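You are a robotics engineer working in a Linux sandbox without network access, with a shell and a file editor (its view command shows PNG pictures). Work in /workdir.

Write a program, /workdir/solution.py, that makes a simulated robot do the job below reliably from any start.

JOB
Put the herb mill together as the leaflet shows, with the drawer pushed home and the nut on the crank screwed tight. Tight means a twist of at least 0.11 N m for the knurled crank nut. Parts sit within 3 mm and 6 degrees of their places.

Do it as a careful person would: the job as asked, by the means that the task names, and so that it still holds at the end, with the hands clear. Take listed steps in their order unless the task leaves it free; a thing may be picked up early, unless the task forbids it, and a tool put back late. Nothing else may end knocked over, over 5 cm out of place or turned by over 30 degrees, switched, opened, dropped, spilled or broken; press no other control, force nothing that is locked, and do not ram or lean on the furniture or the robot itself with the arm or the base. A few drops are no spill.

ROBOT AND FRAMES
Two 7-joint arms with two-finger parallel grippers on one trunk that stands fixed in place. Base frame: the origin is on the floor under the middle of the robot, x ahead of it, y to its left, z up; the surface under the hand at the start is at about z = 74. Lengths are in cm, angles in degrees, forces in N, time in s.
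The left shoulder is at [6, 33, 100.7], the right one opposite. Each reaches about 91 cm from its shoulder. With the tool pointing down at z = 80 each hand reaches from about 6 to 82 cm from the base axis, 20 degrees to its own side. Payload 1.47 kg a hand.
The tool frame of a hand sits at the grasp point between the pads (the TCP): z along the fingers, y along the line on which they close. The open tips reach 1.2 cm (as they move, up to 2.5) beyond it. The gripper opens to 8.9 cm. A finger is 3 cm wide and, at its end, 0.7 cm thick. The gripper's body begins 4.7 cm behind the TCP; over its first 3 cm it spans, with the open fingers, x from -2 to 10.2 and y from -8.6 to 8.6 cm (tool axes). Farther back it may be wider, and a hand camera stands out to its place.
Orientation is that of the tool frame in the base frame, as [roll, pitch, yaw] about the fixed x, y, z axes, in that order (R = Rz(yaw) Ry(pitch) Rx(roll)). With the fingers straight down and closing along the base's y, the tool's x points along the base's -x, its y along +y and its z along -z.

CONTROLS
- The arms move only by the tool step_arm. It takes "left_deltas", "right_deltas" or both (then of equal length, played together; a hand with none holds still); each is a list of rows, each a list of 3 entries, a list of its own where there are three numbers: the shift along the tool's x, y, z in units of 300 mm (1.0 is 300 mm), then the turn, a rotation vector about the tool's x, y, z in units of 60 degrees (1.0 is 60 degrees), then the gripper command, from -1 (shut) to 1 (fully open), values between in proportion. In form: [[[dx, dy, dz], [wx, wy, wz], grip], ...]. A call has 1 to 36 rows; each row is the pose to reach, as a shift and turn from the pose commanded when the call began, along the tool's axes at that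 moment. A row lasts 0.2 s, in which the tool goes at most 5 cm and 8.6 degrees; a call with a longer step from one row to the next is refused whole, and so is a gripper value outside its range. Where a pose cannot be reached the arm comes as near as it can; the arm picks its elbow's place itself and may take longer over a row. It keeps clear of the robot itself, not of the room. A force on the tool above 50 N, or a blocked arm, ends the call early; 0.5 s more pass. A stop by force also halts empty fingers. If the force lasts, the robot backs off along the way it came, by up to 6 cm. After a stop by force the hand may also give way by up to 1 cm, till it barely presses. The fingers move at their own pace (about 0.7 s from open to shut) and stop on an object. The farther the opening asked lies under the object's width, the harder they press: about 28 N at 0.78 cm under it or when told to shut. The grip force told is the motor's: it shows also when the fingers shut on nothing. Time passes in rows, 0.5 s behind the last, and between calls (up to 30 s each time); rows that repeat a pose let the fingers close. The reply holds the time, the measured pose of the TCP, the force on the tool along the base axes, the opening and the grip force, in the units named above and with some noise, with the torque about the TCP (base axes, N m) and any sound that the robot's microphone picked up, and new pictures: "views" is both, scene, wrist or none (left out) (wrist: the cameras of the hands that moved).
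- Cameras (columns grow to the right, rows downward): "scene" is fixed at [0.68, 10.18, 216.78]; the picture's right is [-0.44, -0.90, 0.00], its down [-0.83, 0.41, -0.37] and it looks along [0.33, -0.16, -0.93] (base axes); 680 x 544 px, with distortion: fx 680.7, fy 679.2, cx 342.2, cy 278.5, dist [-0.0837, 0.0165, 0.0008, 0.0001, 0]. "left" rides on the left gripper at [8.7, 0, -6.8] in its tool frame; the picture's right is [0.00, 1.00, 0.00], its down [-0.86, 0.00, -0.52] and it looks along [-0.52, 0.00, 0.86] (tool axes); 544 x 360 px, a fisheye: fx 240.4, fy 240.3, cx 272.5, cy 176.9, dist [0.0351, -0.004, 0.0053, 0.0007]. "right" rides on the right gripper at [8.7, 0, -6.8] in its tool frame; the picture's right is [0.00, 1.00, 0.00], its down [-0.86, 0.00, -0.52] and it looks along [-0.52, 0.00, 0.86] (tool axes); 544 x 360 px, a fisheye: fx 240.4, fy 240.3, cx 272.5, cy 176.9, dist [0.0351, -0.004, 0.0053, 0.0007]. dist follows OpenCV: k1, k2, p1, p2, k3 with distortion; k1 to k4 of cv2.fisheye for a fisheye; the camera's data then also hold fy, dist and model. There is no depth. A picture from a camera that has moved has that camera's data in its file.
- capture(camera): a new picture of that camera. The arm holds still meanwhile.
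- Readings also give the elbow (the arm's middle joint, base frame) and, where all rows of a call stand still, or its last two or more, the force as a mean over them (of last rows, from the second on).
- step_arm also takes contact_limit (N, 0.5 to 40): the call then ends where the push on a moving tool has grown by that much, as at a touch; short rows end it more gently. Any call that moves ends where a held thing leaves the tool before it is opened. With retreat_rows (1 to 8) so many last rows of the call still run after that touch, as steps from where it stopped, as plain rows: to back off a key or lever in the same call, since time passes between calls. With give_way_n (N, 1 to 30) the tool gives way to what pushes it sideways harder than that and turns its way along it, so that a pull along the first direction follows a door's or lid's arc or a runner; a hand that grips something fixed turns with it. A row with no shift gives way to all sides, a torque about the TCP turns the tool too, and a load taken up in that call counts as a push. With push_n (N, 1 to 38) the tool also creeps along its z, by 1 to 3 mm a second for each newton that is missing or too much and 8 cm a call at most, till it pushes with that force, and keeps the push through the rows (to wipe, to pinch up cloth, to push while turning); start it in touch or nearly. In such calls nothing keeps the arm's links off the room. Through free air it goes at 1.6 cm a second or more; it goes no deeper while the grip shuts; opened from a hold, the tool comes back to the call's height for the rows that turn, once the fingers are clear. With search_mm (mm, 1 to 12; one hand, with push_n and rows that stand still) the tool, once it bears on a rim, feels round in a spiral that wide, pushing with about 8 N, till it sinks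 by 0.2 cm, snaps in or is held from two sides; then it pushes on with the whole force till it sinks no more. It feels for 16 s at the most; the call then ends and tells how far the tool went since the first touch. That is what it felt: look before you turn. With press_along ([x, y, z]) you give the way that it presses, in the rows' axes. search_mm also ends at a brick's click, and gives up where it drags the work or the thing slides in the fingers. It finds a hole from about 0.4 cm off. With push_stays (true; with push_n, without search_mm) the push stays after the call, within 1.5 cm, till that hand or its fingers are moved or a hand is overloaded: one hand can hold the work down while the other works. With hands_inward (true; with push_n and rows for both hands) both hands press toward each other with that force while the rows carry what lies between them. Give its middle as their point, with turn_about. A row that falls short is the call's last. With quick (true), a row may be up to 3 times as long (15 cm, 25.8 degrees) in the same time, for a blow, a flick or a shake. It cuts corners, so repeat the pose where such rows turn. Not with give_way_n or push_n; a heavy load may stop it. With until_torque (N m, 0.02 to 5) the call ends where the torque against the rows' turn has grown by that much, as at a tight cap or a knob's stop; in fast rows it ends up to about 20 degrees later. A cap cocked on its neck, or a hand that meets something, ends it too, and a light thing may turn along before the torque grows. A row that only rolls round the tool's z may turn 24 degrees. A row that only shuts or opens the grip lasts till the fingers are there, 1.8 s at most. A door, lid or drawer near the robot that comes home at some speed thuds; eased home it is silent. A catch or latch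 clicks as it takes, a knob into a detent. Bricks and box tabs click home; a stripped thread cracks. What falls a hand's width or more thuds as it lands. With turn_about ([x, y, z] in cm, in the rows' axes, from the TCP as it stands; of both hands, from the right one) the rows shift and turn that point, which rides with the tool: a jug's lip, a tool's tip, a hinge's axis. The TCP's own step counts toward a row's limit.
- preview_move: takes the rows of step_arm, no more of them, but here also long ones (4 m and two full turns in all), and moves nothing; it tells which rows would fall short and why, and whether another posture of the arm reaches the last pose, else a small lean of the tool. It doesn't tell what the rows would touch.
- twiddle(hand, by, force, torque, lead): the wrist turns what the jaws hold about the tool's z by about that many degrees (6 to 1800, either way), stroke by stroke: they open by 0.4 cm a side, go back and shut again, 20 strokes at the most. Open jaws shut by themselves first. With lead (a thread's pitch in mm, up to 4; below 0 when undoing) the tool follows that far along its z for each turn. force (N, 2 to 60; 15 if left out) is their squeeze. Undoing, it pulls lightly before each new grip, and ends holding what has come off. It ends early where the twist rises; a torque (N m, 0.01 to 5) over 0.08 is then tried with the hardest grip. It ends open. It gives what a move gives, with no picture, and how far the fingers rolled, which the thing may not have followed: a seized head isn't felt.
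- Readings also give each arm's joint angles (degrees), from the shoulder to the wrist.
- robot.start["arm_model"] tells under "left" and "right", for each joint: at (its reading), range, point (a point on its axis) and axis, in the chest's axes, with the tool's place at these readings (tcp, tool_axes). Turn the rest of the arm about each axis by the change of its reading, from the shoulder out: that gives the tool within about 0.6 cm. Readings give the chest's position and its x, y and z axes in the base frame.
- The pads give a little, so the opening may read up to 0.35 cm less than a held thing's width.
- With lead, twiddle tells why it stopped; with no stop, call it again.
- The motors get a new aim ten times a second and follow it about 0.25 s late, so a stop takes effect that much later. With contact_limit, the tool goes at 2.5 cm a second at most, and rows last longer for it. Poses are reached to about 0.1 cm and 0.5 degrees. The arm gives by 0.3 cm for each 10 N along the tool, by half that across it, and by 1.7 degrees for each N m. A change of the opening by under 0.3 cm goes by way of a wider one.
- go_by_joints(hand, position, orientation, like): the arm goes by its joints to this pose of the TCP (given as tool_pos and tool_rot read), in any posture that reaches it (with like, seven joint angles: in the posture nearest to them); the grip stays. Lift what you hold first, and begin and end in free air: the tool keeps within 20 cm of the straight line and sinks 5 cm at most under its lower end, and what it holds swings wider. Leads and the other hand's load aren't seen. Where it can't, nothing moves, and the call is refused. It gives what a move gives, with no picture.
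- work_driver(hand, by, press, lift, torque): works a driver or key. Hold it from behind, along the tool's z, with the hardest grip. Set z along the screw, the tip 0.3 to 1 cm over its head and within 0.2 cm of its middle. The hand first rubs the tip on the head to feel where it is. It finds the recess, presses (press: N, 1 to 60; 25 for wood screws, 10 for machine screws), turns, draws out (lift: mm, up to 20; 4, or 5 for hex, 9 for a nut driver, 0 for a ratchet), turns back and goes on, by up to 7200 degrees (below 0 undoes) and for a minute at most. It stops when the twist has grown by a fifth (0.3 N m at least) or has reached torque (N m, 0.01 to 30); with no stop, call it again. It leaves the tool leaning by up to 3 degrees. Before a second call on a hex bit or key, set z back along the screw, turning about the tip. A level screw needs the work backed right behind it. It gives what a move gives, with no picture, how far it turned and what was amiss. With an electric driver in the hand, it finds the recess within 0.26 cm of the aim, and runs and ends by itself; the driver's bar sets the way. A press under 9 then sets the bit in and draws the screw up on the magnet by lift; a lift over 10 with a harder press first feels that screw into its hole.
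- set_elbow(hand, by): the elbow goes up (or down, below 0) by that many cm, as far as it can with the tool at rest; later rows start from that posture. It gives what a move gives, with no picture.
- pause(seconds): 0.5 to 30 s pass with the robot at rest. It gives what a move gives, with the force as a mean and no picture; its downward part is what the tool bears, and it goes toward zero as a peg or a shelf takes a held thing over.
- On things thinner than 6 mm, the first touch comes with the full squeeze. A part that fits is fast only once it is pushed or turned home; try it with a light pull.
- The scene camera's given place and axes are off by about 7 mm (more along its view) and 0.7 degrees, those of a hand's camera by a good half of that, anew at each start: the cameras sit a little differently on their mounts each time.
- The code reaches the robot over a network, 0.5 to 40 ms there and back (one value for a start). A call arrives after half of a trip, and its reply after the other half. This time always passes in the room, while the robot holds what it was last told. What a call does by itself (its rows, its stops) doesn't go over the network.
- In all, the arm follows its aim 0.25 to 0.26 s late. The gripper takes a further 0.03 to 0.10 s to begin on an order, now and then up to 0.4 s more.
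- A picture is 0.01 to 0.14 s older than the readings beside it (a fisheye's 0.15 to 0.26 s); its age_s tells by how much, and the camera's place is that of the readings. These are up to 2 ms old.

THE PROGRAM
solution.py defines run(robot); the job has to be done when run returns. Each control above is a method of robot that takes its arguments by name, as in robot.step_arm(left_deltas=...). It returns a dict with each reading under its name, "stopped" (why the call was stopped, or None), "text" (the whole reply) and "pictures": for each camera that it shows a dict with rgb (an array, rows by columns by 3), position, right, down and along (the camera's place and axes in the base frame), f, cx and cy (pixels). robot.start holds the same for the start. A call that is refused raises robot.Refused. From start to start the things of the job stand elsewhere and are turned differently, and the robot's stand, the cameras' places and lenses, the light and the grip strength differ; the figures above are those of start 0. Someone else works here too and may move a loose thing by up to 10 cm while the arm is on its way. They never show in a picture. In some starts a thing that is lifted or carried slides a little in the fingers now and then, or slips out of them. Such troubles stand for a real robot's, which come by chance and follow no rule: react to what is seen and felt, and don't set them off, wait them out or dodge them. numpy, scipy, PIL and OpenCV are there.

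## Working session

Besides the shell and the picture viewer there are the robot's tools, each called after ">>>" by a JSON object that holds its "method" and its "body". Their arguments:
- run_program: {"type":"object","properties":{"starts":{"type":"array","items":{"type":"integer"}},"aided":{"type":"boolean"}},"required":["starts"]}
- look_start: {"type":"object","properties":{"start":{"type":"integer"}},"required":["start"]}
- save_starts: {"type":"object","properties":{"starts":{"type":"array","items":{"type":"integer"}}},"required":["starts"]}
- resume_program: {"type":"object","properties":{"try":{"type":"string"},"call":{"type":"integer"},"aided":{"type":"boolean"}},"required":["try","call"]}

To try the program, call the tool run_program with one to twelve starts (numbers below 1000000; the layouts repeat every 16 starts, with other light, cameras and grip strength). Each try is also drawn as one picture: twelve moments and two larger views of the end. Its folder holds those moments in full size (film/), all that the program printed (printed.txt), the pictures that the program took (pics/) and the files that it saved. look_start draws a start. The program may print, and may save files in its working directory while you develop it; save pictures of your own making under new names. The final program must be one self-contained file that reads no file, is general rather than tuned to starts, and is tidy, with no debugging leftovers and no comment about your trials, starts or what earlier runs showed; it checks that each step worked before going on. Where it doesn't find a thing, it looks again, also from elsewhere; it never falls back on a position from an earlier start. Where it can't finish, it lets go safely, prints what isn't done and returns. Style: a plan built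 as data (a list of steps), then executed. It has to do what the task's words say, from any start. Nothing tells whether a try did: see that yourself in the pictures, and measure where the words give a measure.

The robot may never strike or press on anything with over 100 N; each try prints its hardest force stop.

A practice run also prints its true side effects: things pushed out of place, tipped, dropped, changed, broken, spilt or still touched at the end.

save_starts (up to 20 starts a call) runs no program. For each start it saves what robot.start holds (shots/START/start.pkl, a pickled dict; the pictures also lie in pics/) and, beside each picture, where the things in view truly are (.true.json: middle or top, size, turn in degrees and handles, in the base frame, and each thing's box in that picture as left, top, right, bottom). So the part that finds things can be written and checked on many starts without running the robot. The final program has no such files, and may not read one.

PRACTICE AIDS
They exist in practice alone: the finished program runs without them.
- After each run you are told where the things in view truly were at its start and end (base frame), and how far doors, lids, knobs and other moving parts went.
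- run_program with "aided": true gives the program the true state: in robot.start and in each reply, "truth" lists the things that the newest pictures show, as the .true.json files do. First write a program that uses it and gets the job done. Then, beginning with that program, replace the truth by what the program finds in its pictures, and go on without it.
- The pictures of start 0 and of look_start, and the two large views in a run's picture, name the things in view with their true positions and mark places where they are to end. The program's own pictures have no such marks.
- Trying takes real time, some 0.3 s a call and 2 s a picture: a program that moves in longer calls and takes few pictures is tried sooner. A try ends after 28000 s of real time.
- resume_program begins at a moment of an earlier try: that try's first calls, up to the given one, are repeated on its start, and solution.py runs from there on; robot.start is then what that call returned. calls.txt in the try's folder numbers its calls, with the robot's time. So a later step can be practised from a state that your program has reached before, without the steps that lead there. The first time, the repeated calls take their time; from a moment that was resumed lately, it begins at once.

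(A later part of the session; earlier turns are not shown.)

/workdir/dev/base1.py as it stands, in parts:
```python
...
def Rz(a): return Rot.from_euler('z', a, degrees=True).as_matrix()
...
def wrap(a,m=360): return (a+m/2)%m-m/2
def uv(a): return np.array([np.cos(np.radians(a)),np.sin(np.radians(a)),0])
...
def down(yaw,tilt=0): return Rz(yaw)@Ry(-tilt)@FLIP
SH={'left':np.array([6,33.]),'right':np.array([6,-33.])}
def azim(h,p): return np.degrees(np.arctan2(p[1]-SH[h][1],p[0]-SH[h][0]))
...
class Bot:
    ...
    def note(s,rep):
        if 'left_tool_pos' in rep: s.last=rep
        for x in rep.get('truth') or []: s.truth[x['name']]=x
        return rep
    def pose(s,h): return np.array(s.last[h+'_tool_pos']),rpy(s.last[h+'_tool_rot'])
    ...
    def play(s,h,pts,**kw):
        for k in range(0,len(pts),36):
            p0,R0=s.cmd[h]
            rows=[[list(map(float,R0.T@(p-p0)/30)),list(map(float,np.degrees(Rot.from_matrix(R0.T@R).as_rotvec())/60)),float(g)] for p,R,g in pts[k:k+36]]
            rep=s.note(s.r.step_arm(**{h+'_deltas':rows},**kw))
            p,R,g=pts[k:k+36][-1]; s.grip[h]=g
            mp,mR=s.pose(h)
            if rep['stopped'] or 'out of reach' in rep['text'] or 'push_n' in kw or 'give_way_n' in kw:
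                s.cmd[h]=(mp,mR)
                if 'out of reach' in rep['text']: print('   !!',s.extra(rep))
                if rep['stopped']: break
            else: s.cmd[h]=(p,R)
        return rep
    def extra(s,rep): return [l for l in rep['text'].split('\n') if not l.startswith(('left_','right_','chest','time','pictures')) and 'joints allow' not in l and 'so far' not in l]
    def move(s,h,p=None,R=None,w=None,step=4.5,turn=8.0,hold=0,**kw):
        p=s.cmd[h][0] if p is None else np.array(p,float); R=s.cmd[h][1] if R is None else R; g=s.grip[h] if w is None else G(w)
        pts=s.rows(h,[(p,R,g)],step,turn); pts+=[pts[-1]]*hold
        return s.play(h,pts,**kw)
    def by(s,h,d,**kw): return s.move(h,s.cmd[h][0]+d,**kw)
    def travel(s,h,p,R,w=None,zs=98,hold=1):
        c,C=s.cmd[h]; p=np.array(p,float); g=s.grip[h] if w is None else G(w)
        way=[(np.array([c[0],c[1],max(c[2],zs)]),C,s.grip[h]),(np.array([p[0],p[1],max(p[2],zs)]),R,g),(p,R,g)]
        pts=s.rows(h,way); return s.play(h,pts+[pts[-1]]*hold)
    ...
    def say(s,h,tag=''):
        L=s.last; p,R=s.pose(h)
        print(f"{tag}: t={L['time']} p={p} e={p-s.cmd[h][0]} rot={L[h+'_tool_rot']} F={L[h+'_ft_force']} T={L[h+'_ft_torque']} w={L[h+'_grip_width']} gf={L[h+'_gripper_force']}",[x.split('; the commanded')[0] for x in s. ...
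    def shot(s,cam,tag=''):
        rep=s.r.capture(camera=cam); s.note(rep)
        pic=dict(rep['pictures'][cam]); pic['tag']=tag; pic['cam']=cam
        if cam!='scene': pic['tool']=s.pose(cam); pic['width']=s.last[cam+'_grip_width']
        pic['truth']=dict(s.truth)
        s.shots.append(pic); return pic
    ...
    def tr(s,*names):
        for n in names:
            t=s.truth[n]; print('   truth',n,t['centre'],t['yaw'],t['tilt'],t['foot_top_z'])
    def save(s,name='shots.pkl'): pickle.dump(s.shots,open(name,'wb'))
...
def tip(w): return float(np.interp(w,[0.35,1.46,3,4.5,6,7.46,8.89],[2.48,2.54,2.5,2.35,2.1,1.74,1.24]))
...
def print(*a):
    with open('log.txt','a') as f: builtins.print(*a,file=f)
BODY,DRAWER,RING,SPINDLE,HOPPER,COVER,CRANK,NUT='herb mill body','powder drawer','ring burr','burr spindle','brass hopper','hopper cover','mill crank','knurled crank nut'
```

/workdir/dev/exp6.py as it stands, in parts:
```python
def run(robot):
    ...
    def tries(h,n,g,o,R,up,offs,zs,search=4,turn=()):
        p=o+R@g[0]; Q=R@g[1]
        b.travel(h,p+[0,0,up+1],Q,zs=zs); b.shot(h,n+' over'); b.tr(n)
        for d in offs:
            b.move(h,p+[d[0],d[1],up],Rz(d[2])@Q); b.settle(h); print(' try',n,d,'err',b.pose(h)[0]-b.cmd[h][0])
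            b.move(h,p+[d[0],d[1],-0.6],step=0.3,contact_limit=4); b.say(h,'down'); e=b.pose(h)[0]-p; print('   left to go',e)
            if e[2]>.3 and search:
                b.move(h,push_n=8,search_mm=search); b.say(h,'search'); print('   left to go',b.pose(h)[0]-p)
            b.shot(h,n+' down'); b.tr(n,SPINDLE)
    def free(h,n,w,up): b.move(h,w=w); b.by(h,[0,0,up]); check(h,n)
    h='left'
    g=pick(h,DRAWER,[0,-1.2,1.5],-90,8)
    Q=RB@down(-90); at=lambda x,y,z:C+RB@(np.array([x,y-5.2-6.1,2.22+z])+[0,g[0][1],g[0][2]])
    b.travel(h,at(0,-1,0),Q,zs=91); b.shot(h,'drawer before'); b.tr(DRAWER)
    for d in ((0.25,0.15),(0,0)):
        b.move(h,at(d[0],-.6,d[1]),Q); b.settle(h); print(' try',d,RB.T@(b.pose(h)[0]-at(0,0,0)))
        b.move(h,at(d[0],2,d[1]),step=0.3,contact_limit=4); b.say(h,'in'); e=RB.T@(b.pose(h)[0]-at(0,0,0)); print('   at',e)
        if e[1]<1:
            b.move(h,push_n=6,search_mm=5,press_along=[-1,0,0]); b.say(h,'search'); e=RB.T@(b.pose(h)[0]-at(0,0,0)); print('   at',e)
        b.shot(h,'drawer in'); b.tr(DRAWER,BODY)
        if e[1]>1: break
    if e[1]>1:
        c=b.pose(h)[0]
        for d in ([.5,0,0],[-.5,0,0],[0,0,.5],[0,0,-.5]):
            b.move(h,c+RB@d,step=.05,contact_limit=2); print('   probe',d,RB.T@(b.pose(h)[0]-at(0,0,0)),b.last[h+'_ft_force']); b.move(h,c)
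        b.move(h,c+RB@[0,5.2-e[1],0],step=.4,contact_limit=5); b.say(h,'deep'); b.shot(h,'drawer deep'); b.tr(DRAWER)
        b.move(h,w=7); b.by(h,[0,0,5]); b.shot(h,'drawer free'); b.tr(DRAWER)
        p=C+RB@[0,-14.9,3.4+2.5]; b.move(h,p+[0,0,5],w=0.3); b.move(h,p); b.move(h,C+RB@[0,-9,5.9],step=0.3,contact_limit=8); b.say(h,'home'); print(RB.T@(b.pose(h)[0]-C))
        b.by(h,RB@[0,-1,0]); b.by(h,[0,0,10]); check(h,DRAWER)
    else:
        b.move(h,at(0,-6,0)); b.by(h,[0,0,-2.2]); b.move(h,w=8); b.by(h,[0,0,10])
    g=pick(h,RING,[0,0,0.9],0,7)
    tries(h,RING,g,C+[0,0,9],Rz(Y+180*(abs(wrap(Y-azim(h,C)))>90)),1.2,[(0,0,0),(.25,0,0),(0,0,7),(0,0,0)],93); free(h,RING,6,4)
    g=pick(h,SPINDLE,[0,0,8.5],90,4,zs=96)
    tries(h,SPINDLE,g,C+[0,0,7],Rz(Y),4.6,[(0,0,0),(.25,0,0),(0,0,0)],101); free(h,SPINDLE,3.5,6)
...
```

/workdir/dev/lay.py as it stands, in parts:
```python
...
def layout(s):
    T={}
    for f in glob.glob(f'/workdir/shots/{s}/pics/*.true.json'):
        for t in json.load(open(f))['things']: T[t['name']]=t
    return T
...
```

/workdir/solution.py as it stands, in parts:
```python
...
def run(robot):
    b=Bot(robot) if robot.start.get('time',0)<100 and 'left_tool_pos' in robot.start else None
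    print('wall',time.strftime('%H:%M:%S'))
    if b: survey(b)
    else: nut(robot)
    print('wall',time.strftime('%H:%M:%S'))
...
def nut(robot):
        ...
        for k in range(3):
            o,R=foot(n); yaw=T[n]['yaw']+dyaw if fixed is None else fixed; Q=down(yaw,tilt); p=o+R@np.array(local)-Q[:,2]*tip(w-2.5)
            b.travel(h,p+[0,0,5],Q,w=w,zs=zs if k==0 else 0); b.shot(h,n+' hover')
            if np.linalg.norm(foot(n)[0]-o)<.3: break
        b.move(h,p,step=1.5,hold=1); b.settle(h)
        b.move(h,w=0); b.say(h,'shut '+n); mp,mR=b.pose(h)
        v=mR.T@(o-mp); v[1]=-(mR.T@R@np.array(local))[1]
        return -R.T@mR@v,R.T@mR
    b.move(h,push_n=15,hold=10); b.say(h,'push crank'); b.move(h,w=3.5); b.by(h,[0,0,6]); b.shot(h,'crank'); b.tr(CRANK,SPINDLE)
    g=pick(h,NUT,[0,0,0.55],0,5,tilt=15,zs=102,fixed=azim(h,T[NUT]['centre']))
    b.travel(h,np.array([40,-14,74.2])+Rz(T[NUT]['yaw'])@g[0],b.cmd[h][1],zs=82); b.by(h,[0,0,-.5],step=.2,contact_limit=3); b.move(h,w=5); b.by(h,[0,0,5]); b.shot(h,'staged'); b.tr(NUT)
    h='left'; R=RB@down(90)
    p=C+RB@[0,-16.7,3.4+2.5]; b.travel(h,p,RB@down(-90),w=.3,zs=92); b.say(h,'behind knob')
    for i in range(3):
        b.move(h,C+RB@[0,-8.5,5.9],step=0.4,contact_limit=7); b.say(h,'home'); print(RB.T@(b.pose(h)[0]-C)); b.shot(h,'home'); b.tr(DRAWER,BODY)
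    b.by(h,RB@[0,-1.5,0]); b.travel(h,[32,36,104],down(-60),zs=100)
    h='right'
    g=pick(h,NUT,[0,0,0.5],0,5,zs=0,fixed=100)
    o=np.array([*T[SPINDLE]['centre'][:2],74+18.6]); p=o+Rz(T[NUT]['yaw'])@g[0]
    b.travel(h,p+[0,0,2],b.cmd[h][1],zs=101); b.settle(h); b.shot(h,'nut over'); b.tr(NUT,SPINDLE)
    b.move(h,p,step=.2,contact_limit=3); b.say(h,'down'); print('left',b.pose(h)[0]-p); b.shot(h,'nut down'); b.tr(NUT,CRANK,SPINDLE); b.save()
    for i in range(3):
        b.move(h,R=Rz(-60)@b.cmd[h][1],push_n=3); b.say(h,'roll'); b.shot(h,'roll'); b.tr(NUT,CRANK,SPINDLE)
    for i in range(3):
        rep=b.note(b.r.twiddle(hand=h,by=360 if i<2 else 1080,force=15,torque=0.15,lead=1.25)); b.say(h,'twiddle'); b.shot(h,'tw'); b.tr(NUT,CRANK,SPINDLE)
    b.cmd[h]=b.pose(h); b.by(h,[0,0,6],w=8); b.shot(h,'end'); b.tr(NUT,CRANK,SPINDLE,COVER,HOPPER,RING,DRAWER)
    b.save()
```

View /tmp/b.png

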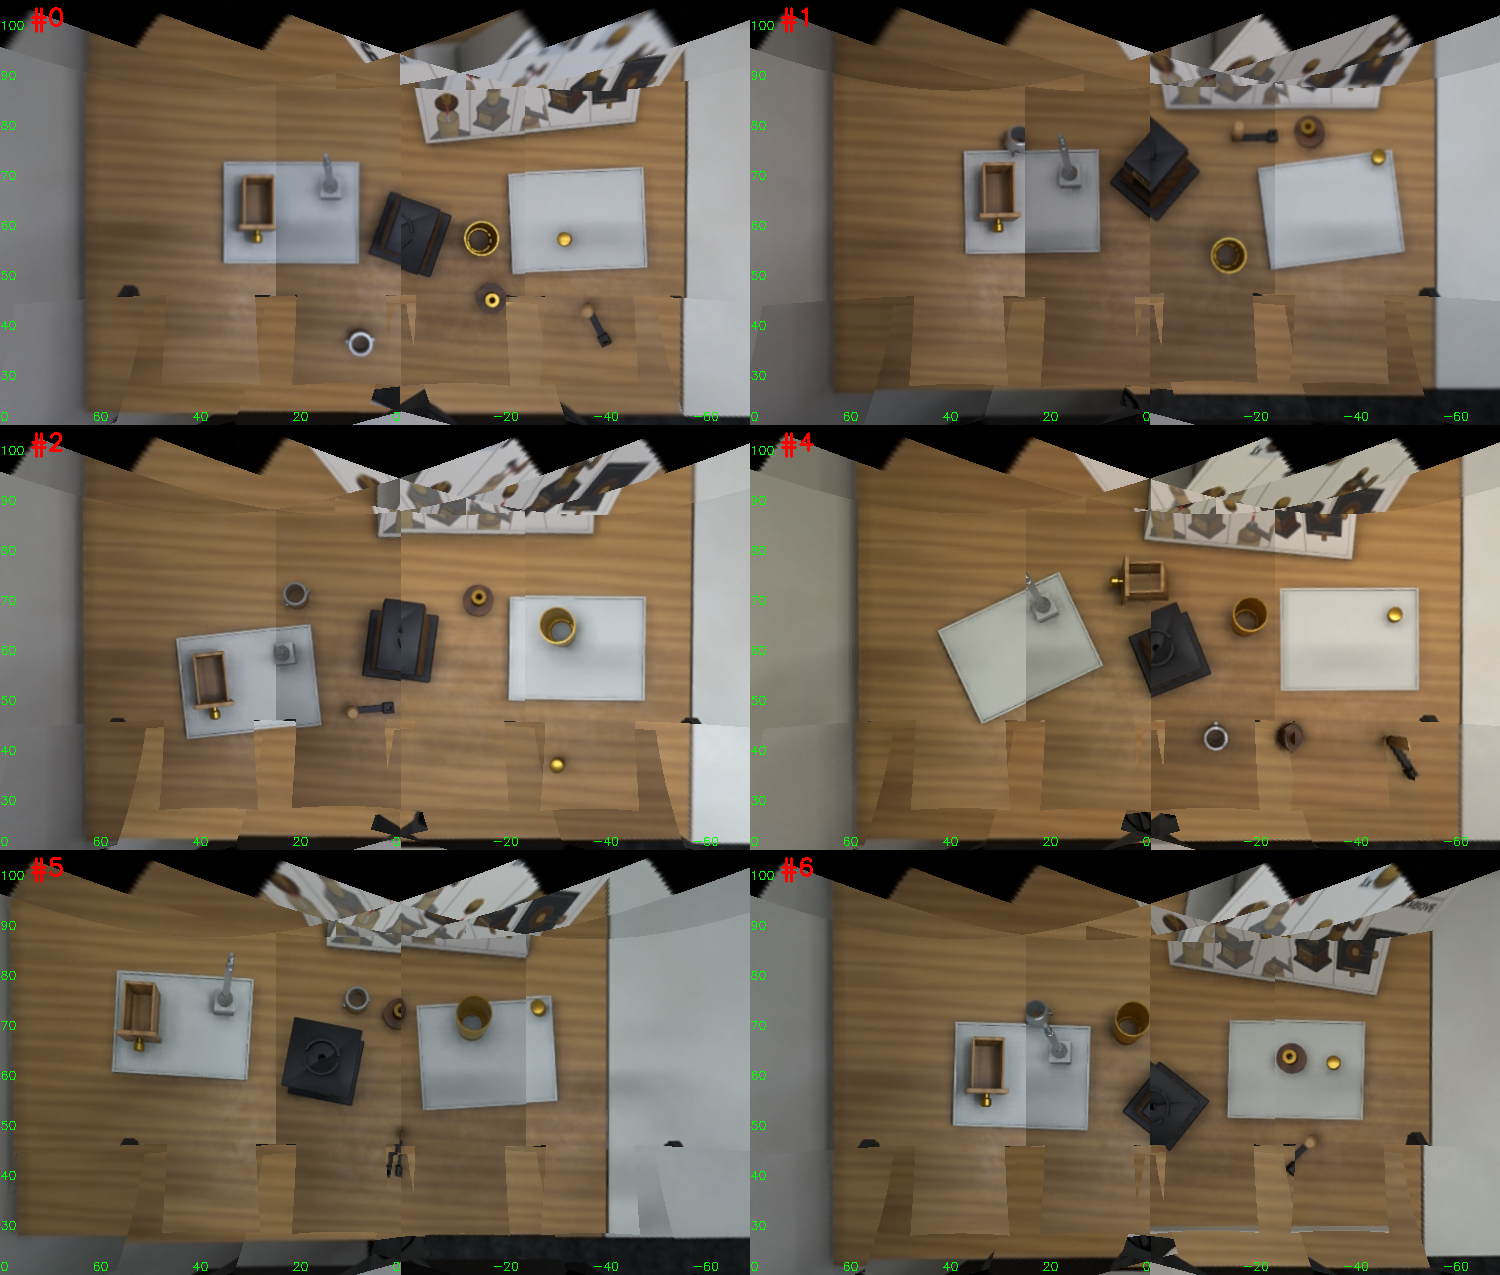

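View /tmp/a.png

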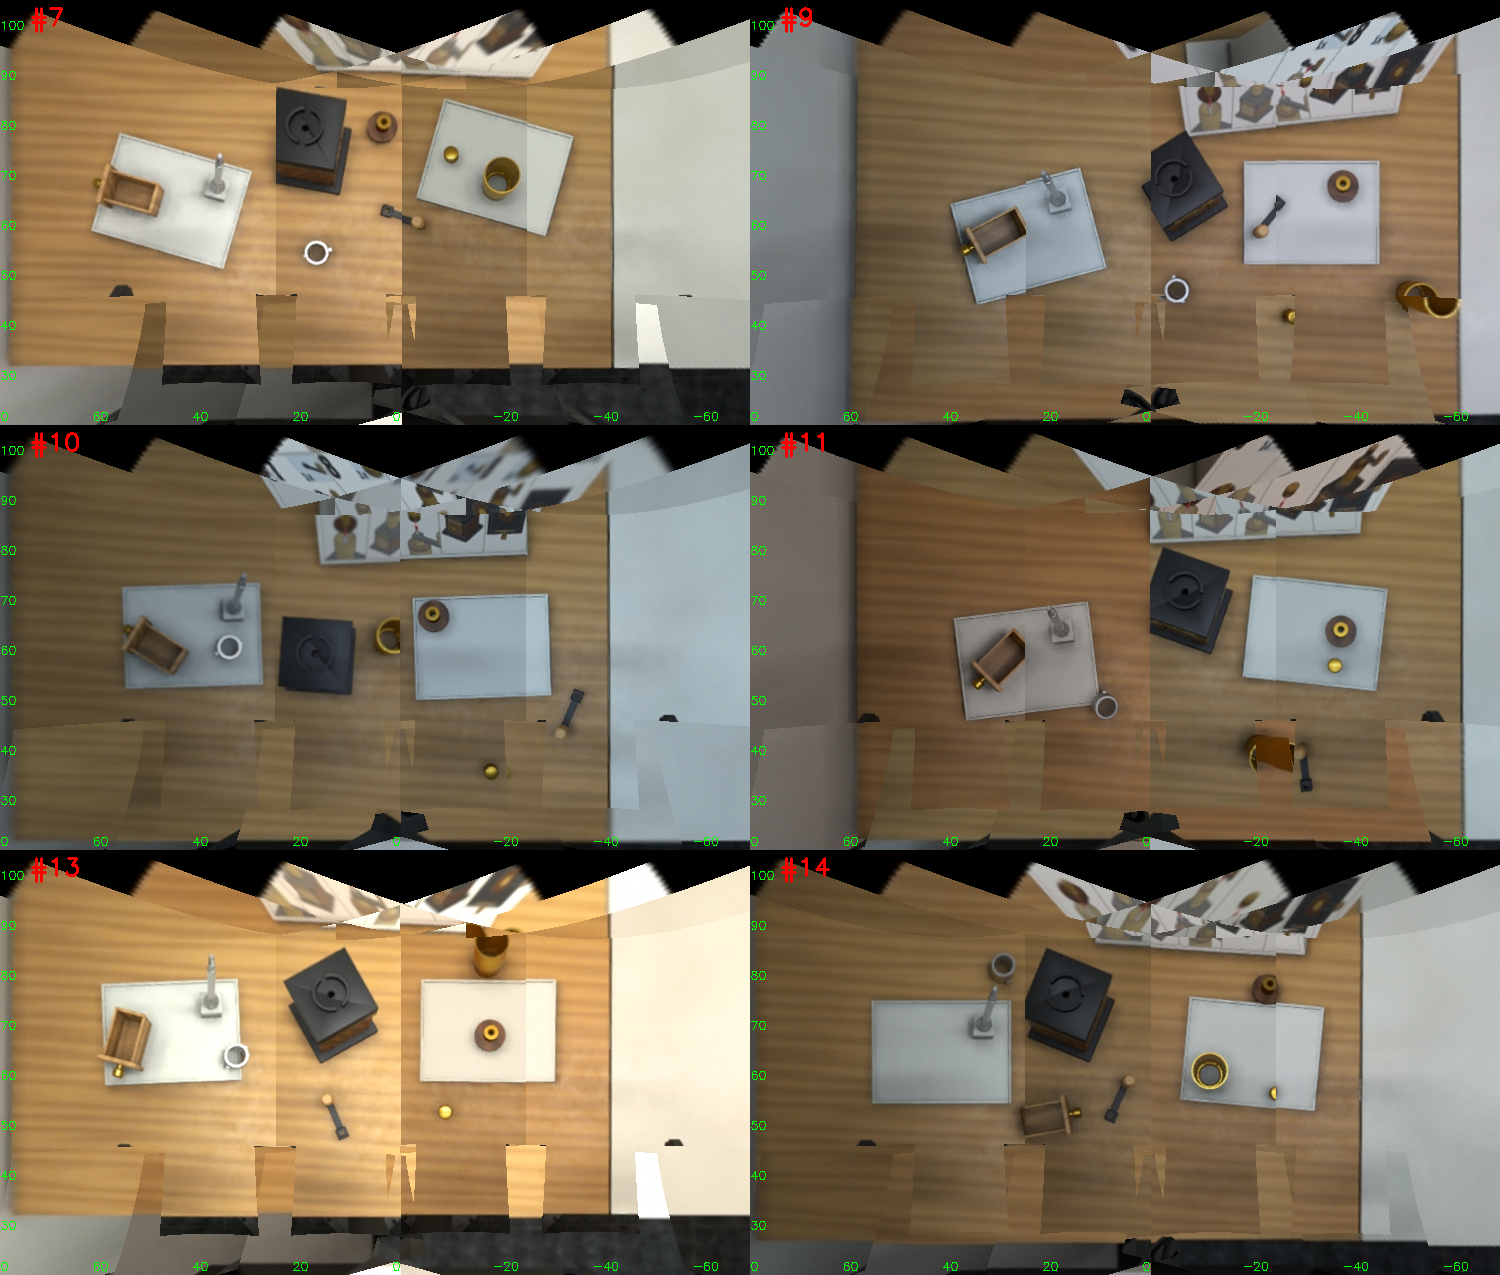

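>>> {"method": "save_starts", "body": {"starts": [24,40,56]}}

```text
shots/24: start.pkl, pics/000_scene.true.json, pics/000_right.true.json, pics/000_left.true.json
shots/40: start.pkl, pics/000_scene.true.json, pics/000_right.true.json, pics/000_left.true.json
shots/56: start.pkl, pics/000_scene.true.json, pics/000_right.true.json, pics/000_left.true.json
```

```bash
cd /workdir && python3 -c "
import pickle,json
from dev.lay import layout
for s in (8,24,40,56):
    d=pickle.load(open(f'shots/{s}/start.pkl','rb')); print(s,d['pictures']['scene']['f'],d['left_tool_pos'],d['chest position'],[(k[:6],v['centre'],v['yaw']) for k,v in layout(s).items()][:4])
"
cat > dev/exp8.py <<'E'
def run(robot):
    b=Bot(robot); T=b.truth; print('wall',time.strftime('%H:%M:%S'))
    V=VAR[robot.start['pictures']['scene']['f']]; print('variant',V)
    PARK={'left':([28,38,104],down(-40)),'right':([28,-38,104],down(40))}
    for h in SH: b.move(h,*PARK[h])
    b.shot('scene','parked')
    C=np.array(T[BODY]['centre']); C[2]=74; Y=T[BODY]['yaw']; RB=Rz(Y)
    def foot(n): t=T[n]; return np.array([*t['centre'][:2],t['foot_top_z'][0]]),Rz(t['yaw'])
    def pick(h,n,local,dyaw,w,tilt=0,zs=92,fixed=None):
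        for k in range(3):
            o,R=foot(n); yaw=T[n]['yaw']+dyaw if fixed is None else fixed; Q=down(yaw,tilt); p=o+R@np.array(local)-Q[:,2]*tip(w-2.5)
            b.travel(h,p+[0,0,5],Q,w=w,zs=zs if k==0 else 0); b.shot(h,n+' hover')
            if np.linalg.norm(foot(n)[0]-o)<.3: break
        b.move(h,p+[0,0,.4],step=1.5,hold=1); b.move(h,p)
        b.move(h,w=0); b.say(h,'shut '+n); mp,mR=b.pose(h); b.shot(h,n+' gripped')
        v=mR.T@(o-mp); v[1]=-(mR.T@R@np.array(local))[1]
        return -R.T@mR@v,R.T@mR
    def check(h,n): b.shot(h,n+' placed'); b.tr(n,BODY); b.save()
    def fine(h,p,Q,lever,ax=Z):
        for i in range(6):
            b.move(h,p,Q); mp,mR=b.pose(h); e=mp+mR@lever-p-Q@lever; e-=ax*(e@ax)
            if np.linalg.norm(e)<.05: break
            b.cmd[h]=(b.cmd[h][0]+e*.5,b.cmd[h][1])
        print('   fine',i,e)
    def put(h,n,g,o,R,up,zs,tol=.3,way=False):
        p=o+R@g[0]; Q=R@g[1]; lever=Q.T@(o-p)
        b.travel(h,p+[0,0,up+1.5],Q,zs=zs); b.shot(h,n+' over'); b.tr(n)
        z=up
        for d in [(0,0),(0,0),(.1,0),(-.1,0),(0,.1),(0,-.1),(.15,.15),(-.15,-.15),(.15,-.15),(-.15,.15)]:
            q=p+[d[0],d[1],0]; fine(h,q+[0,0,z],Q,lever)
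            b.move(h,q-[0,0,.6],step=0.25,contact_limit=3,**({'give_way_n':1} if way else {})); e=b.pose(h)[0]-p; b.say(h,'down'); print('   left to go',e)
            if e[2]<tol: break
            z=e[2]+.3; b.by(h,[0,0,.4])
        b.shot(h,n+' down'); b.tr(n)
        return e[2]<tol
    def free(h,n,w,up): b.move(h,w=w); b.by(h,[0,0,up]); check(h,n)
    h='left'
    g=pick(h,DRAWER,[0,-1.2,1.5],-90,8)
    Q=RB@down(-90); at=lambda x,y,z:C+RB@(np.array([x,y-5.2-6.1,2.26+z])+[0,g[0][1],g[0][2]])
    b.travel(h,at(0,-1.5,0),Q,zs=91); b.shot(h,'drawer before'); b.tr(DRAWER)
    for d in ((0,0),(-.1,0),(.1,0),(0,.1),(0,-.1),(-.1,-.1),(.1,-.1),(0,.2),(0,-.2)):
        fine(h,at(d[0],-.3,d[1]),Q,np.array([-7.3,0,2]),RB[:,1])
        b.move(h,at(d[0],.9,d[1]),step=0.3,contact_limit=4); e=RB.T@(b.pose(h)[0]-at(0,0,0)); print('   at',d,e)
        if e[1]>.4: break
    if e[1]>.4:
        for i in range(3):
            kw=[dict(give_way_n=1.5,contact_limit=10),dict(give_way_n=1.5),dict(give_way_n=3,contact_limit=12),dict(contact_limit=12)][V]
            b.by(h,RB@[0,5.1-e[1],0],step=.3,**kw); b.say(h,'deep'); e=RB.T@(b.pose(h)[0]-at(0,0,0)); print('   at',e)
            if e[1]>4.6: break
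        b.shot(h,'drawer deep'); b.tr(DRAWER,BODY)
        b.move(h,w=7); b.by(h,[0,0,5]); b.shot(h,'drawer free'); b.tr(DRAWER)
        y=-17.4+e[1]
        if V%2: p=C+RB@[0,y-2.2,3.4+2.5]; b.move(h,p+[0,0,5],w=0); b.move(h,p,step=1.5); goal=-8.3-1.47
        else: p=C+RB@[0,y-.4,3.4+2.5]; b.move(h,p+[0,0,5],w=3.5); b.move(h,p,step=1.5); b.move(h,w=0); b.say(h,'knob'); goal=-8.3-.4
        for i in range(2):
            b.move(h,C+RB@[0,goal+.8,5.9],step=0.3,contact_limit=8,**({'give_way_n':1.5} if V<2 else {})); b.say(h,'home'); print(RB.T@(b.pose(h)[0]-C),goal)
        b.shot(h,'home'); b.tr(DRAWER)
        if V%2: b.by(h,RB@[0,-1,0])
        else: b.move(h,w=3.5)
        b.by(h,[0,0,10]); check(h,DRAWER)
    else:
        b.move(h,at(0,-6,0)); b.by(h,[0,0,-2.2]); b.move(h,w=8); b.by(h,[0,0,10])
    g=pick(h,RING,[0,0,0.9],0,7)
    put(h,RING,g,C+[0,0,9],Rz(Y+180*(abs(wrap(Y-azim(h,C)))>90)),1.,93,.2,V==1); free(h,RING,6,4)
    g=pick(h,SPINDLE,[0,0,8.5],90,4,zs=96)
    put(h,SPINDLE,g,C+[0,0,7],Rz(Y),2.6,101,way=V==1); free(h,SPINDLE,3.5,6)
    g=pick(h,HOPPER,[0,0,3.2],0,8.4,zs=101,fixed=-25)
    put(h,HOPPER,g,C+[0,0,10.2],Rz(T[HOPPER]['yaw']),1.3,102,way=V==1); free(h,HOPPER,7.5,8)
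    b.travel(h,*PARK[h],zs=102); h='right'
    g=pick(h,COVER,[0,0,1.3],0,5,fixed=20)
    put(h,COVER,g,C+[0,0,15.2],Rz(T[COVER]['yaw']),3.9,100,way=V==1); free(h,COVER,4,8)
    g=pick(h,CRANK,[-3.7,0,0.15],180,4.7,zs=102)
    o=np.array([*T[SPINDLE]['centre'][:2],74+17.75]); R=Rz(Y+wrap(T[SPINDLE]['yaw']-Y,90)); print('spindle',o,T[SPINDLE]['yaw'],Y)
    if not put(h,CRANK,g,o+R@[3.7,0,0],R,2.4,100,way=V==1): return
    if V==2: b.move(h,push_n=15,hold=8); b.say(h,'push crank')
    free(h,CRANK,3.5,6)
    g=pick(h,NUT,[0,0,0.55],0,5,tilt=15,zs=102,fixed=azim(h,T[NUT]['centre']))
    b.travel(h,np.array([40,-14,74.2])+Rz(T[NUT]['yaw'])@g[0],b.cmd[h][1],zs=82); b.by(h,[0,0,-.5],step=.2,contact_limit=3); b.move(h,w=5); b.by(h,[0,0,5]); b.shot(h,'staged'); b.tr(NUT)
    g=pick(h,NUT,[0,0,0.6],0,5,zs=0,fixed=100)
    o=np.array([*T[SPINDLE]['centre'][:2],74+18.6]); p=o+Rz(T[NUT]['yaw'])@g[0]+[.2*(V==3),0,0]; Q=b.cmd[h][1]
    b.travel(h,p+[0,0,2.5],Q,zs=101); fine(h,p+[0,0,1.7],Q,np.array([0,0,2.5])); b.shot(h,'nut over'); b.tr(NUT,SPINDLE)
    b.move(h,p,step=.2,contact_limit=3); b.say(h,'down'); print('left',b.pose(h)[0]-p); b.shot(h,'nut down'); b.tr(NUT,CRANK,SPINDLE); b.save()
    def block():
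        R=down(105,-70); p=C+uv(105)*5.5+[0,0,19.6]-R[:,2]*2.5
        b.move('left',p+uv(105)*12+[0,0,2],R,w=0); b.say('left','block near'); b.move('left',p,step=1,contact_limit=4); b.say('left','block'); print(b.last['left_joint angles'],b.last['left_elbow']); b.shot('left','block')
    def state(tag): b.say(h,tag); print('   left F',b.last['left_ft_force'],'j7',b.last['right_joint angles'][6]); b.shot(h,tag); b.tr(NUT,CRANK)
    if V in(1,2,3): block()
    if V!=1:
        for i in range(2): b.move(h,R=Rz(-85)@b.cmd[h][1],push_n=3); state('roll')
        c=b.cmd[h][0]; b.by(h,[0,0,.4],step=.1,contact_limit=2); state('pull'); b.move(h,c)
    if V==2:
        for i in range(25):
            b.move(h,w=3.7); b.move(h,R=down(15),turn=23); b.move(h,R=down(100),turn=23); b.move(h,w=0)
            for a in (15,-70):
                rep=b.move(h,b.cmd[h][0]-[0,0,.025],down(a),turn=23,until_torque=.1)
                if rep['stopped']: break
            b.say(h,'stroke')
            if i%3==0 or rep['stopped']: state('stroke')
            if rep['stopped']: break
    for i in range(5):
        rep=b.note(b.r.twiddle(hand=h,by=720 if i==0 else 1800,force=15,torque=0.15,lead=1.0 if V==3 else 1.25)); state('twiddle')
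        if 'nothing' in rep['text'] or 'twist' in str(rep['stopped']) or (V==0 and i==1): 
            if V==0 and i==1: block(); continue
            break
    b.cmd[h]=b.pose(h); b.move(h,w=5); b.by(h,[0,0,6]); b.shot('left','side'); b.by('left',uv(105)*8); b.shot('left','side'); b.shot(h,'end'); b.tr(NUT,CRANK,SPINDLE,COVER,HOPPER,RING,DRAWER)
    b.save(); print('wall',time.strftime('%H:%M:%S'))
E
python3 - <<'E' > /tmp/v.py
import pickle
print('VAR=',{pickle.load(open(f'/workdir/shots/{s}/start.pkl','rb'))['pictures']['scene']['f']:i for i,s in enumerate((8,24,40,56))})
E
cat /tmp/v.py; cat dev/base1.py /tmp/v.py dev/exp8.py > solution.py && python3 -c "import solution"
```

```text
8 680.7 [44.05, 29.84, 105.31] [-0.01, 0.0, 100.69] [('herb m', [42.6, 10.3, 78.8], -112.0), ('powder', [63.7, 49.7, 77.0], -88.0), ('ring b', [59.8, 17.5, 75.1], -35.0), ('burr s', [68.8, 34.4, 81.4], -88.0)]
24 576.9 [53.61, 36.22, 104.01] [0.0, 0.02, 100.7] [('herb m', [42.6, 10.3, 78.8], -112.0), ('powder', [63.7, 49.7, 77.0], -88.0), ('ring b', [59.8, 17.5, 75.1], -35.0), ('burr s', [68.8, 34.4, 81.4], -88.0)]
40 680.7 [38.68, 25.42, 109.05] [-0.01, 0.01, 100.71] [('herb m', [42.6, 10.3, 78.8], -112.0), ('powder', [63.7, 49.7, 77.0], -88.0), ('ring b', [59.8, 17.5, 75.1], -35.0), ('burr s', [68.8, 34.4, 81.4], -88.0)]
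56 544.8 [41.29, 26.76, 106.68] [0.01, -0.0, 100.7] [('herb m', [42.6, 10.3, 78.8], -112.0), ('powder', [63.7, 49.7, 77.0], -88.0), ('ring b', [59.8, 17.5, 75.1], -35.0), ('burr s', [68.8, 34.4, 81.4], -88.0)]
VAR= {680.7: 2, 576.9: 1, 544.8: 3}
```

```bash
cd /workdir && echo "VAR={44:0,53:1,38:2,41:3}" > /tmp/v.py && sed -i "s/V=VAR\[robot.start\['pictures'\]\['scene'\]\['f'\]\]/V=VAR[min(VAR,key=lambda k:abs(k+.4-robot.start['left_tool_pos'][0]))]/" dev/exp8.py && grep -n "V=VAR" dev/exp8.py && cat dev/base1.py /tmp/v.py dev/exp8.py > solution.py && python3 -c "import solution"
```

```text
3:    V=VAR[min(VAR,key=lambda k:abs(k+.4-robot.start['left_tool_pos'][0]))]; print('variant',V)
```

>>> {"method": "run_program", "body": {"starts": [8,24,40,56], "aided": true}}

```text
start 8: the program ran to its end; ended at 375 s after 160 calls; force stops 0; side effects: none; picture: runs/012_start8/film.png
truly, at the start (base frame, cm): herb mill body middle [42.6, 10.3, 78.8], turned -112.0 degrees; powder drawer middle [63.7, 49.7, 77.0], turned -88.0 degrees; ring burr middle [59.8, 17.5, 75.1], turned -35.0 degrees; burr spindle middle [68.8, 34.4, 81.4], turned -88.0 degrees; brass hopper middle [66.1, 5.7, 76.8], turned -76.0 degrees; hopper cover middle [56.6, -26.5, 76.0], turned -46.0 degrees; mill crank middle [41.2, -10.4, 75.9], turned -119.0 degrees; knurled crank nut middle [74.0, -6.9, 74.9], turned -76.0 degrees; crank board middle [59.1, -16.8, 74.5], turned -90.0 degrees; burr board middle [64.0, 42.2, 75.5], turned -88.0 degrees
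truly, at the end (base frame, cm): herb mill body middle [42.6, 10.3, 78.8], turned -112.0 degrees; powder drawer middle [40.4, 11.1, 78.4], turned -112.0 degrees; ring burr middle [42.6, 10.3, 84.1], turned -112.0 degrees; brass hopper middle [42.6, 10.3, 87.0], turned -74.0 degrees; hopper cover middle [42.5, 10.3, 90.4], turned -40.0 degrees; mill crank middle [40.5, 13.3, 93.6], turned 125.0 degrees; knurled crank nut middle [42.6, 10.3, 93.7], turned 61.0 degrees; burr board middle [64.0, 42.2, 75.5], turned -88.0 degrees; crank board middle [59.1, -16.8, 74.5], turned -90.0 degrees

start 24: the program ran to its end; ended at 394 s after 208 calls; force stops 2, the hardest at 50 N; side effects: none; picture: runs/012_start24/film.png
truly, at the start (base frame, cm): herb mill body middle [42.6, 10.3, 78.8], turned -112.0 degrees; powder drawer middle [63.7, 49.7, 77.0], turned -88.0 degrees; ring burr middle [59.8, 17.5, 75.1], turned -35.0 degrees; burr spindle middle [68.8, 34.4, 81.4], turned -88.0 degrees; brass hopper middle [66.1, 5.7, 76.8], turned -76.0 degrees; hopper cover middle [56.6, -26.5, 76.0], turned -46.0 degrees; mill crank middle [41.2, -10.4, 75.9], turned -119.0 degrees; knurled crank nut middle [74.0, -6.9, 74.9], turned -76.0 degrees; burr board middle [64.0, 42.2, 75.5], turned -88.0 degrees; crank board middle [59.1, -16.8, 74.5], turned -90.0 degrees
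truly, at the end (base frame, cm): herb mill body middle [42.7, 10.3, 78.8], turned -112.0 degrees; powder drawer middle [31.0, 16.8, 76.2], turned -108.0 degrees; ring burr middle [59.8, 17.5, 75.1], turned -35.0 degrees; burr spindle middle [42.7, 10.3, 87.5], turned 120.0 degrees; brass hopper middle [42.6, 10.3, 86.5], turned -75.0 degrees; hopper cover middle [42.6, 10.4, 89.9], turned -40.0 degrees; mill crank middle [40.4, 13.3, 93.6], turned 127.0 degrees; knurled crank nut middle [42.6, 10.4, 93.7], turned 58.0 degrees; burr board middle [64.0, 42.2, 75.5], turned -88.0 degrees; crank board middle [59.1, -16.8, 74.5], turned -90.0 degrees

start 40: the program ran to its end; ended at 303 s after 244 calls; force stops 1, the hardest at 50 N; side effects: none; picture: runs/012_start40/film.png
truly, at the start (base frame, cm): herb mill body middle [42.6, 10.3, 78.8], turned -112.0 degrees; powder drawer middle [63.7, 49.7, 77.0], turned -88.0 degrees; ring burr middle [59.8, 17.5, 75.1], turned -35.0 degrees; burr spindle middle [68.8, 34.4, 81.4], turned -88.0 degrees; brass hopper middle [66.1, 5.7, 76.8], turned -76.0 degrees; hopper cover middle [56.6, -26.5, 76.0], turned -46.0 degrees; mill crank middle [41.1, -10.4, 75.9], turned -119.0 degrees; knurled crank nut middle [74.0, -7.0, 74.9], turned -76.0 degrees; crank board middle [59.1, -16.8, 74.5], turned -90.0 degrees
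truly, at the end (base frame, cm): herb mill body middle [42.6, 10.3, 78.8], turned -112.0 degrees; powder drawer middle [37.5, 12.4, 78.4], turned -113.0 degrees; ring burr middle [42.7, 10.2, 84.1], turned -112.0 degrees; brass hopper middle [42.6, 10.3, 87.0], turned -74.0 degrees; hopper cover middle [42.6, 10.3, 90.4], turned -40.0 degrees; mill crank middle [40.3, 13.1, 93.6], turned 130.0 degrees; knurled crank nut middle [42.6, 10.3, 93.6], turned 62.0 degrees; burr board middle [64.1, 42.2, 75.5], turned -88.0 degrees; crank board middle [59.1, -16.8, 74.5], turned -90.0 degrees

start 56: the program ran to its end; ended at 361 s after 162 calls; force stops 0; side effects: none; picture: runs/012_start56/film.png
truly, at the start (base frame, cm): herb mill body middle [42.6, 10.3, 78.8], turned -112.0 degrees; powder drawer middle [63.7, 49.7, 77.0], turned -88.0 degrees; ring burr middle [59.8, 17.5, 75.1], turned -35.0 degrees; burr spindle middle [68.8, 34.4, 81.4], turned -88.0 degrees; brass hopper middle [66.1, 5.7, 76.8], turned -76.0 degrees; hopper cover middle [56.6, -26.5, 76.0], turned -46.0 degrees; mill crank middle [41.2, -10.4, 75.9], turned -119.0 degrees; knurled crank nut middle [74.0, -6.9, 74.9], turned -76.0 degrees; crank board middle [59.1, -16.8, 74.5], turned -90.0 degrees; burr board middle [64.0, 42.2, 75.5], turned -88.0 degrees
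truly, at the end (base frame, cm): herb mill body middle [42.6, 10.3, 78.8], turned -112.0 degrees; powder drawer middle [40.5, 11.1, 78.4], turned -112.0 degrees; ring burr middle [42.6, 10.3, 84.1], turned -112.0 degrees; brass hopper middle [42.6, 10.3, 87.0], turned -74.0 degrees; hopper cover middle [42.5, 10.4, 90.4], turned -48.0 degrees; mill crank middle [40.3, 13.3, 93.6], turned 128.0 degrees; knurled crank nut middle [42.6, 10.4, 93.7], turned 42.0 degrees; burr board middle [64.0, 42.2, 75.5], turned -88.0 degrees; crank board middle [59.1, -16.8, 74.5], turned -90.0 degrees
```

```bash
cd /workdir; cat > dev/lg.sh <<'E'
sed -E "s/the force on the tool changed by as much as was asked/F/; s/ e=\[[^]]*\]//; s/stopped in row/row/; s/ \((left|right) hand\)//; s/ gf=[0-9.]+//; s/ rot=\[-?1[78][0-9.]+, / rot=[/" $1
E
sh dev/lg.sh runs/012_start8/log.txt | grep -v "herb mill" | cut -c1-300
```

```text
wall 20:48:15
variant 0
shut powder drawer: t=19.3 p=[62.66 49.62 78.49] rot=[0.1, -178.0] F=[0.4, -0.4, -0.9] T=[0.0, -0.02, -0.02] w=5.59 []
   truth powder drawer [30.7, 14.9, 78.7] -112.0 0 [76.5, 80.9]
   fine 2 [0.   0.   0.03]
   at (0, 0) [-0.03  0.56 -0.04]
deep: t=39.0 p=[35.92 13.02 79.89] rot=[0.0, 158.2] F=[0.6, 0.3, 0.6] T=[0.0, -0.03, 0.0] w=5.59 []
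   at [-0.02  5.13 -0.06]
   truth powder drawer [36.9, 12.6, 78.4] -112.0 0 [76.2, 80.6]
   truth powder drawer [36.9, 12.6, 78.4] -112.0 2 [76.0, 80.8]
knob: t=44.4 p=[30.71 15.06 79.99] rot=[0.0, 157.9] F=[-0.8, -0.4, -0.6] T=[-0.01, 0.02, 0.01] w=2.02 []
home: t=48.0 p=[34.31 13.6  80.15] rot=[0.2, 157.7] F=[-0.4, -0.2, 0.7] T=[-0.02, 0.03, 0.01] w=1.95 ['row 16: F']
[ 0.05 -8.92  6.15] -8.700000000000001
home: t=49.0 p=[34.3  13.6  80.14] rot=[0.1, 157.6] F=[-0.6, -0.3, -1.0] T=[0.05, 0.08, -0.05] w=1.95 ['row 3: F']
[ 0.05 -8.93  6.14] -8.700000000000001
   truth powder drawer [40.4, 11.1, 78.4] -112.0 0 [76.2, 80.6]
   truth powder drawer [40.4, 11.1, 78.4] -112.0 0 [76.2, 80.6]
shut ring burr: t=60.9 p=[59.68 17.48 77.18] rot=[0.0, -35.0] F=[0.4, -0.6, -0.1] T=[0.03, 0.02, 0.04] w=4.55 []
   truth ring burr [42.5, 10.3, 86.6] -112.0 0 [85.5, 87.7]
   fine 2 [-0.    0.03  0.  ]
down: t=68.9 p=[42.59 10.33 86.17] rot=[0.1, -112.0] F=[-0.5, -0.1, 0.8] T=[-0.03, 0.02, 0.01] w=4.55 ['row 6: F']
   left to go [-0.04 -0.05 -0.01]
   truth ring burr [42.5, 10.3, 84.1] -112.0 0 [83.0, 85.2]
   truth ring burr [42.5, 10.3, 84.1] -112.0 0 [83.0, 85.2]
shut burr spindle: t=78.7 p=[68.93 34.47 85.93] rot=[-0.1, 2.0] F=[1.1, 0.4, -0.5] T=[0.0, 0.01, 0.02] w=1.22 []
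   truth burr spindle [42.6, 10.3, 91.7] -112.0 1 [85.2, 98.2]
   fine 5 [-0.09 -0.02  0.  ]
down: t=89.9 p=[42.72 10.27 91.9 ] rot=[0.0, -22.0] F=[0.9, 0.5, -1.0] T=[0.06, -0.01, -0.01] w=1.22 ['row 13: F']
   left to go [-0.01  0.01 -0.03]
   truth burr spindle [42.6, 10.3, 87.5] -112.0 0 [81.0, 93.9]
   truth burr spindle [42.6, 10.3, 87.5] -112.0 0 [81.0, 93.9]
shut brass hopper: t=98.8 p=[66.03  5.81 79.42] rot=[-0.1, -24.8] F=[-0.3, 0.8, 2.3] T=[-0.05, -0.02, 0.0] w=5.98 []
   truth brass hopper [42.6, 10.3, 89.8] -75.0 0 [87.0, 92.6]
   fine 0 [0.03 0.04 0.  ]
down: t=105.6 p=[42.47 10.26 89.6 ] rot=[-0.1, -23.9] F=[-0.3, 0.7, 0.2] T=[-0.01, -0.03, -0.04] w=5.98 ['row 8: F']
   left to go [-0.03 -0.09 -0.02]
   truth brass hopper [42.6, 10.2, 87.0] -74.0 0 [84.2, 89.8]
   truth brass hopper [42.6, 10.2, 87.0] -74.0 0 [84.2, 89.8]
shut hopper cover: t=116.7 p=[ 56.56 -26.49  78.4 ] rot=[-0.1, 19.9] F=[-0.8, 0.5, 3.1] T=[0.0, 0.05, 0.05] w=2.58 []
   truth hopper cover [42.5, 10.5, 95.4] -46.0 0 [94.2, 96.7]
   fine 1 [-0.04  0.02  0.  ]
down: t=126.1 p=[42.47 10.26 92.79] rot=[0.1, 20.0] F=[-0.1, 0.1, 1.3] T=[0.03, -0.01, 0.02] w=2.58 ['row 17: F']
   left to go [-0.1  -0.03 -0.01]
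   truth hopper cover [42.5, 10.3, 90.4] -46.0 0 [89.2, 91.7]
   truth hopper cover [42.5, 10.3, 90.4] -46.0 0 [89.2, 91.7]
shut mill crank: t=136.3 p=[43.05 -7.22 76.62] rot=[0.0, 61.0] F=[0.3, 0.7, 0.0] T=[0.02, -0.01, -0.03] w=2.21 []
spindle [42.6  10.3  91.75] -112.0 -112.0
   truth mill crank [41.1, 6.8, 97.7] -113.0 0 [95.8, 99.6]
   fine 2 [-0.03  0.    0.  ]
down: t=144.5 p=[42.62 10.35 94.37] rot=[0.0, 68.2] F=[0.0, -0.8, 0.6] T=[0.04, 0.01, -0.03] w=2.21 ['row 12: F']
   left to go [ 0.02  0.07 -0.  ]
   truth mill crank [41.2, 6.9, 93.7] -112.0 0 [91.8, 95.6]
   truth mill crank [41.1, 6.5, 93.2] -112.0 10 [90.5, 95.9]
shut knurled crank nut: t=153.5 p=[73.41 -7.21 77.03] rot=[-15.0, 20.8] F=[0.5, -0.5, -0.9] T=[0.01, 0.05, 0.01] w=2.75 []
   truth knurled crank nut [39.9, -13.9, 74.9] -76.0 0 [74.0, 75.8]
shut knurled crank nut: t=166.3 p=[ 40.11 -14.    77.17] rot=[-0.3, 100.1] F=[0.5, 0.4, 0.0] T=[-0.04, 0.02, -0.01] w=2.79 []
   fine 5 [ 0.01 -0.09  0.  ]
   truth knurled crank nut [42.5, 10.1, 95.4] -76.0 2 [94.5, 96.4]
   truth burr spindle [42.5, 10.2, 87.5] -112.0 1 [81.0, 94.0]
down: t=176.4 p=[42.53  9.97 96.62] rot=[-0.2, 100.0] F=[0.3, 0.3, 1.7] T=[0.0, 0.0, -0.01] w=2.79 ['row 8: F']
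left [ 0.01 -0.1   0.85]
   truth knurled crank nut [42.5, 10.1, 94.4] -76.0 1 [93.5, 95.4]
   truth mill crank [41.1, 6.5, 93.2] -112.0 9 [90.5, 95.9]
   truth burr spindle [42.6, 10.2, 87.5] -112.0 1 [81.0, 93.9]
roll: t=179.2 p=[42.4   9.97 96.61] rot=[-0.1, 15.1] F=[-0.9, 2.1, 2.1] T=[0.25, 0.07, 0.0] w=2.79 []
   left F [0.6, 0.1, 0.7] j7 38.9
   truth knurled crank nut [42.5, 10.0, 94.4] -162.0 1 [93.5, 95.4]
   truth mill crank [40.9, 6.6, 93.2] -116.0 10 [90.5, 95.9]
roll: t=182.0 p=[42.44  9.91 96.59] rot=[-0.7, -70.2] F=[-0.2, 1.8, 0.3] T=[0.05, 0.05, -0.02] w=2.79 []
   left F [0.3, 0.9, -0.8] j7 122.2
   truth knurled crank nut [42.5, 9.8, 94.4] 112.0 3 [93.4, 95.4]
   truth mill crank [40.8, 6.3, 93.1] -117.0 11 [90.3, 95.9]
pull: t=183.8 p=[42.44  9.92 96.59] rot=[-0.7, -70.0] F=[-0.7, 1.2, -1.2] T=[-0.04, 0.07, -0.03] w=2.79 ['row 5: F']
   left F [0.8, -0.2, -0.2] j7 122.1
   truth knurled crank nut [42.5, 9.8, 94.4] 112.0 3 [93.4, 95.4]
   truth mill crank [40.8, 6.3, 93.1] -116.0 11 [90.3, 95.9]
twiddle: t=232.7 p=[42.64 10.22 96.57] rot=[-0.8, -69.8] F=[0.3, 0.1, -0.3] T=[0.0, 0.02, 0.0] w=4.14 ['fingers rolled: 720.0', 'strokes: 5']
   left F [0.0, 0.5, 0.0] j7 121.7
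   truth knurled crank nut [42.6, 10.3, 94.1] 111.0 0 [93.2, 95.1]
   truth mill crank [39.3, 12.2, 93.2] 149.0 8 [90.6, 95.8]
twiddle: t=302.8 p=[42.63 10.39 96.33] rot=[-0.8, -109.3] F=[-0.6, -0.2, -0.2] T=[0.02, 0.0, 0.0] w=4.14 ['fingers rolled: 1120.0', 'strokes: 7']
   left F [0.2, -0.3, 0.3] j7 160.0
   truth knurled crank nut [42.6, 10.3, 93.9] 71.0 0 [92.9, 94.8]
   truth mill crank [38.9, 11.2, 93.3] 167.0 6 [90.9, 95.8]
block near: t=308.0 p=[37.63 29.37 96.75] rot=[70.1, 106.4] F=[-0.3, 1.5, 0.3] T=[-0.01, 0.0, 0.01] w=0.0 []
block: t=313.3 p=[40.64 17.81 94.89] rot=[70.1, 106.0] F=[0.2, 0.1, -0.1] T=[-0.02, -0.01, -0.01] w=0.0 []
[23.0, -19.2, -30.8, 157.5, 77.1, 61.8, 43.5] [1.89, 37.59, 130.24]
twiddle: t=372.1 p=[42.47 10.34 96.22] rot=[-0.8, -87.9] F=[0.3, 0.3, 0.1] T=[-0.01, 0.04, 0.01] w=4.14 ['fingers rolled: 698.0', 'strokes: 6', 'stopped: the twist at the wrist rose to the torque asked for']
   left F [-0.2, 0.2, -0.4] j7 139.2
   truth knurled crank nut [42.6, 10.3, 93.7] 61.0 0 [92.7, 94.6]
   truth mill crank [40.5, 13.3, 93.6] 125.0 0 [91.7, 95.5]
   truth knurled crank nut [42.6, 10.3, 93.7] 61.0 0 [92.7, 94.6]
   truth mill crank [40.5, 13.3, 93.6] 125.0 0 [91.7, 95.5]
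   truth burr spindle [42.6, 10.3, 87.5] 118.0 0 [81.0, 93.9]
   truth hopper cover [42.5, 10.3, 90.4] -40.0 0 [89.2, 91.7]
   truth brass hopper [42.6, 10.3, 87.0] -74.0 0 [84.2, 89.8]
   truth ring burr [42.6, 10.3, 84.1] -112.0 0 [83.0, 85.2]
   truth powder drawer [40.4, 11.1, 78.4] -112.0 0 [76.2, 80.6]
wall 21:02:36
```

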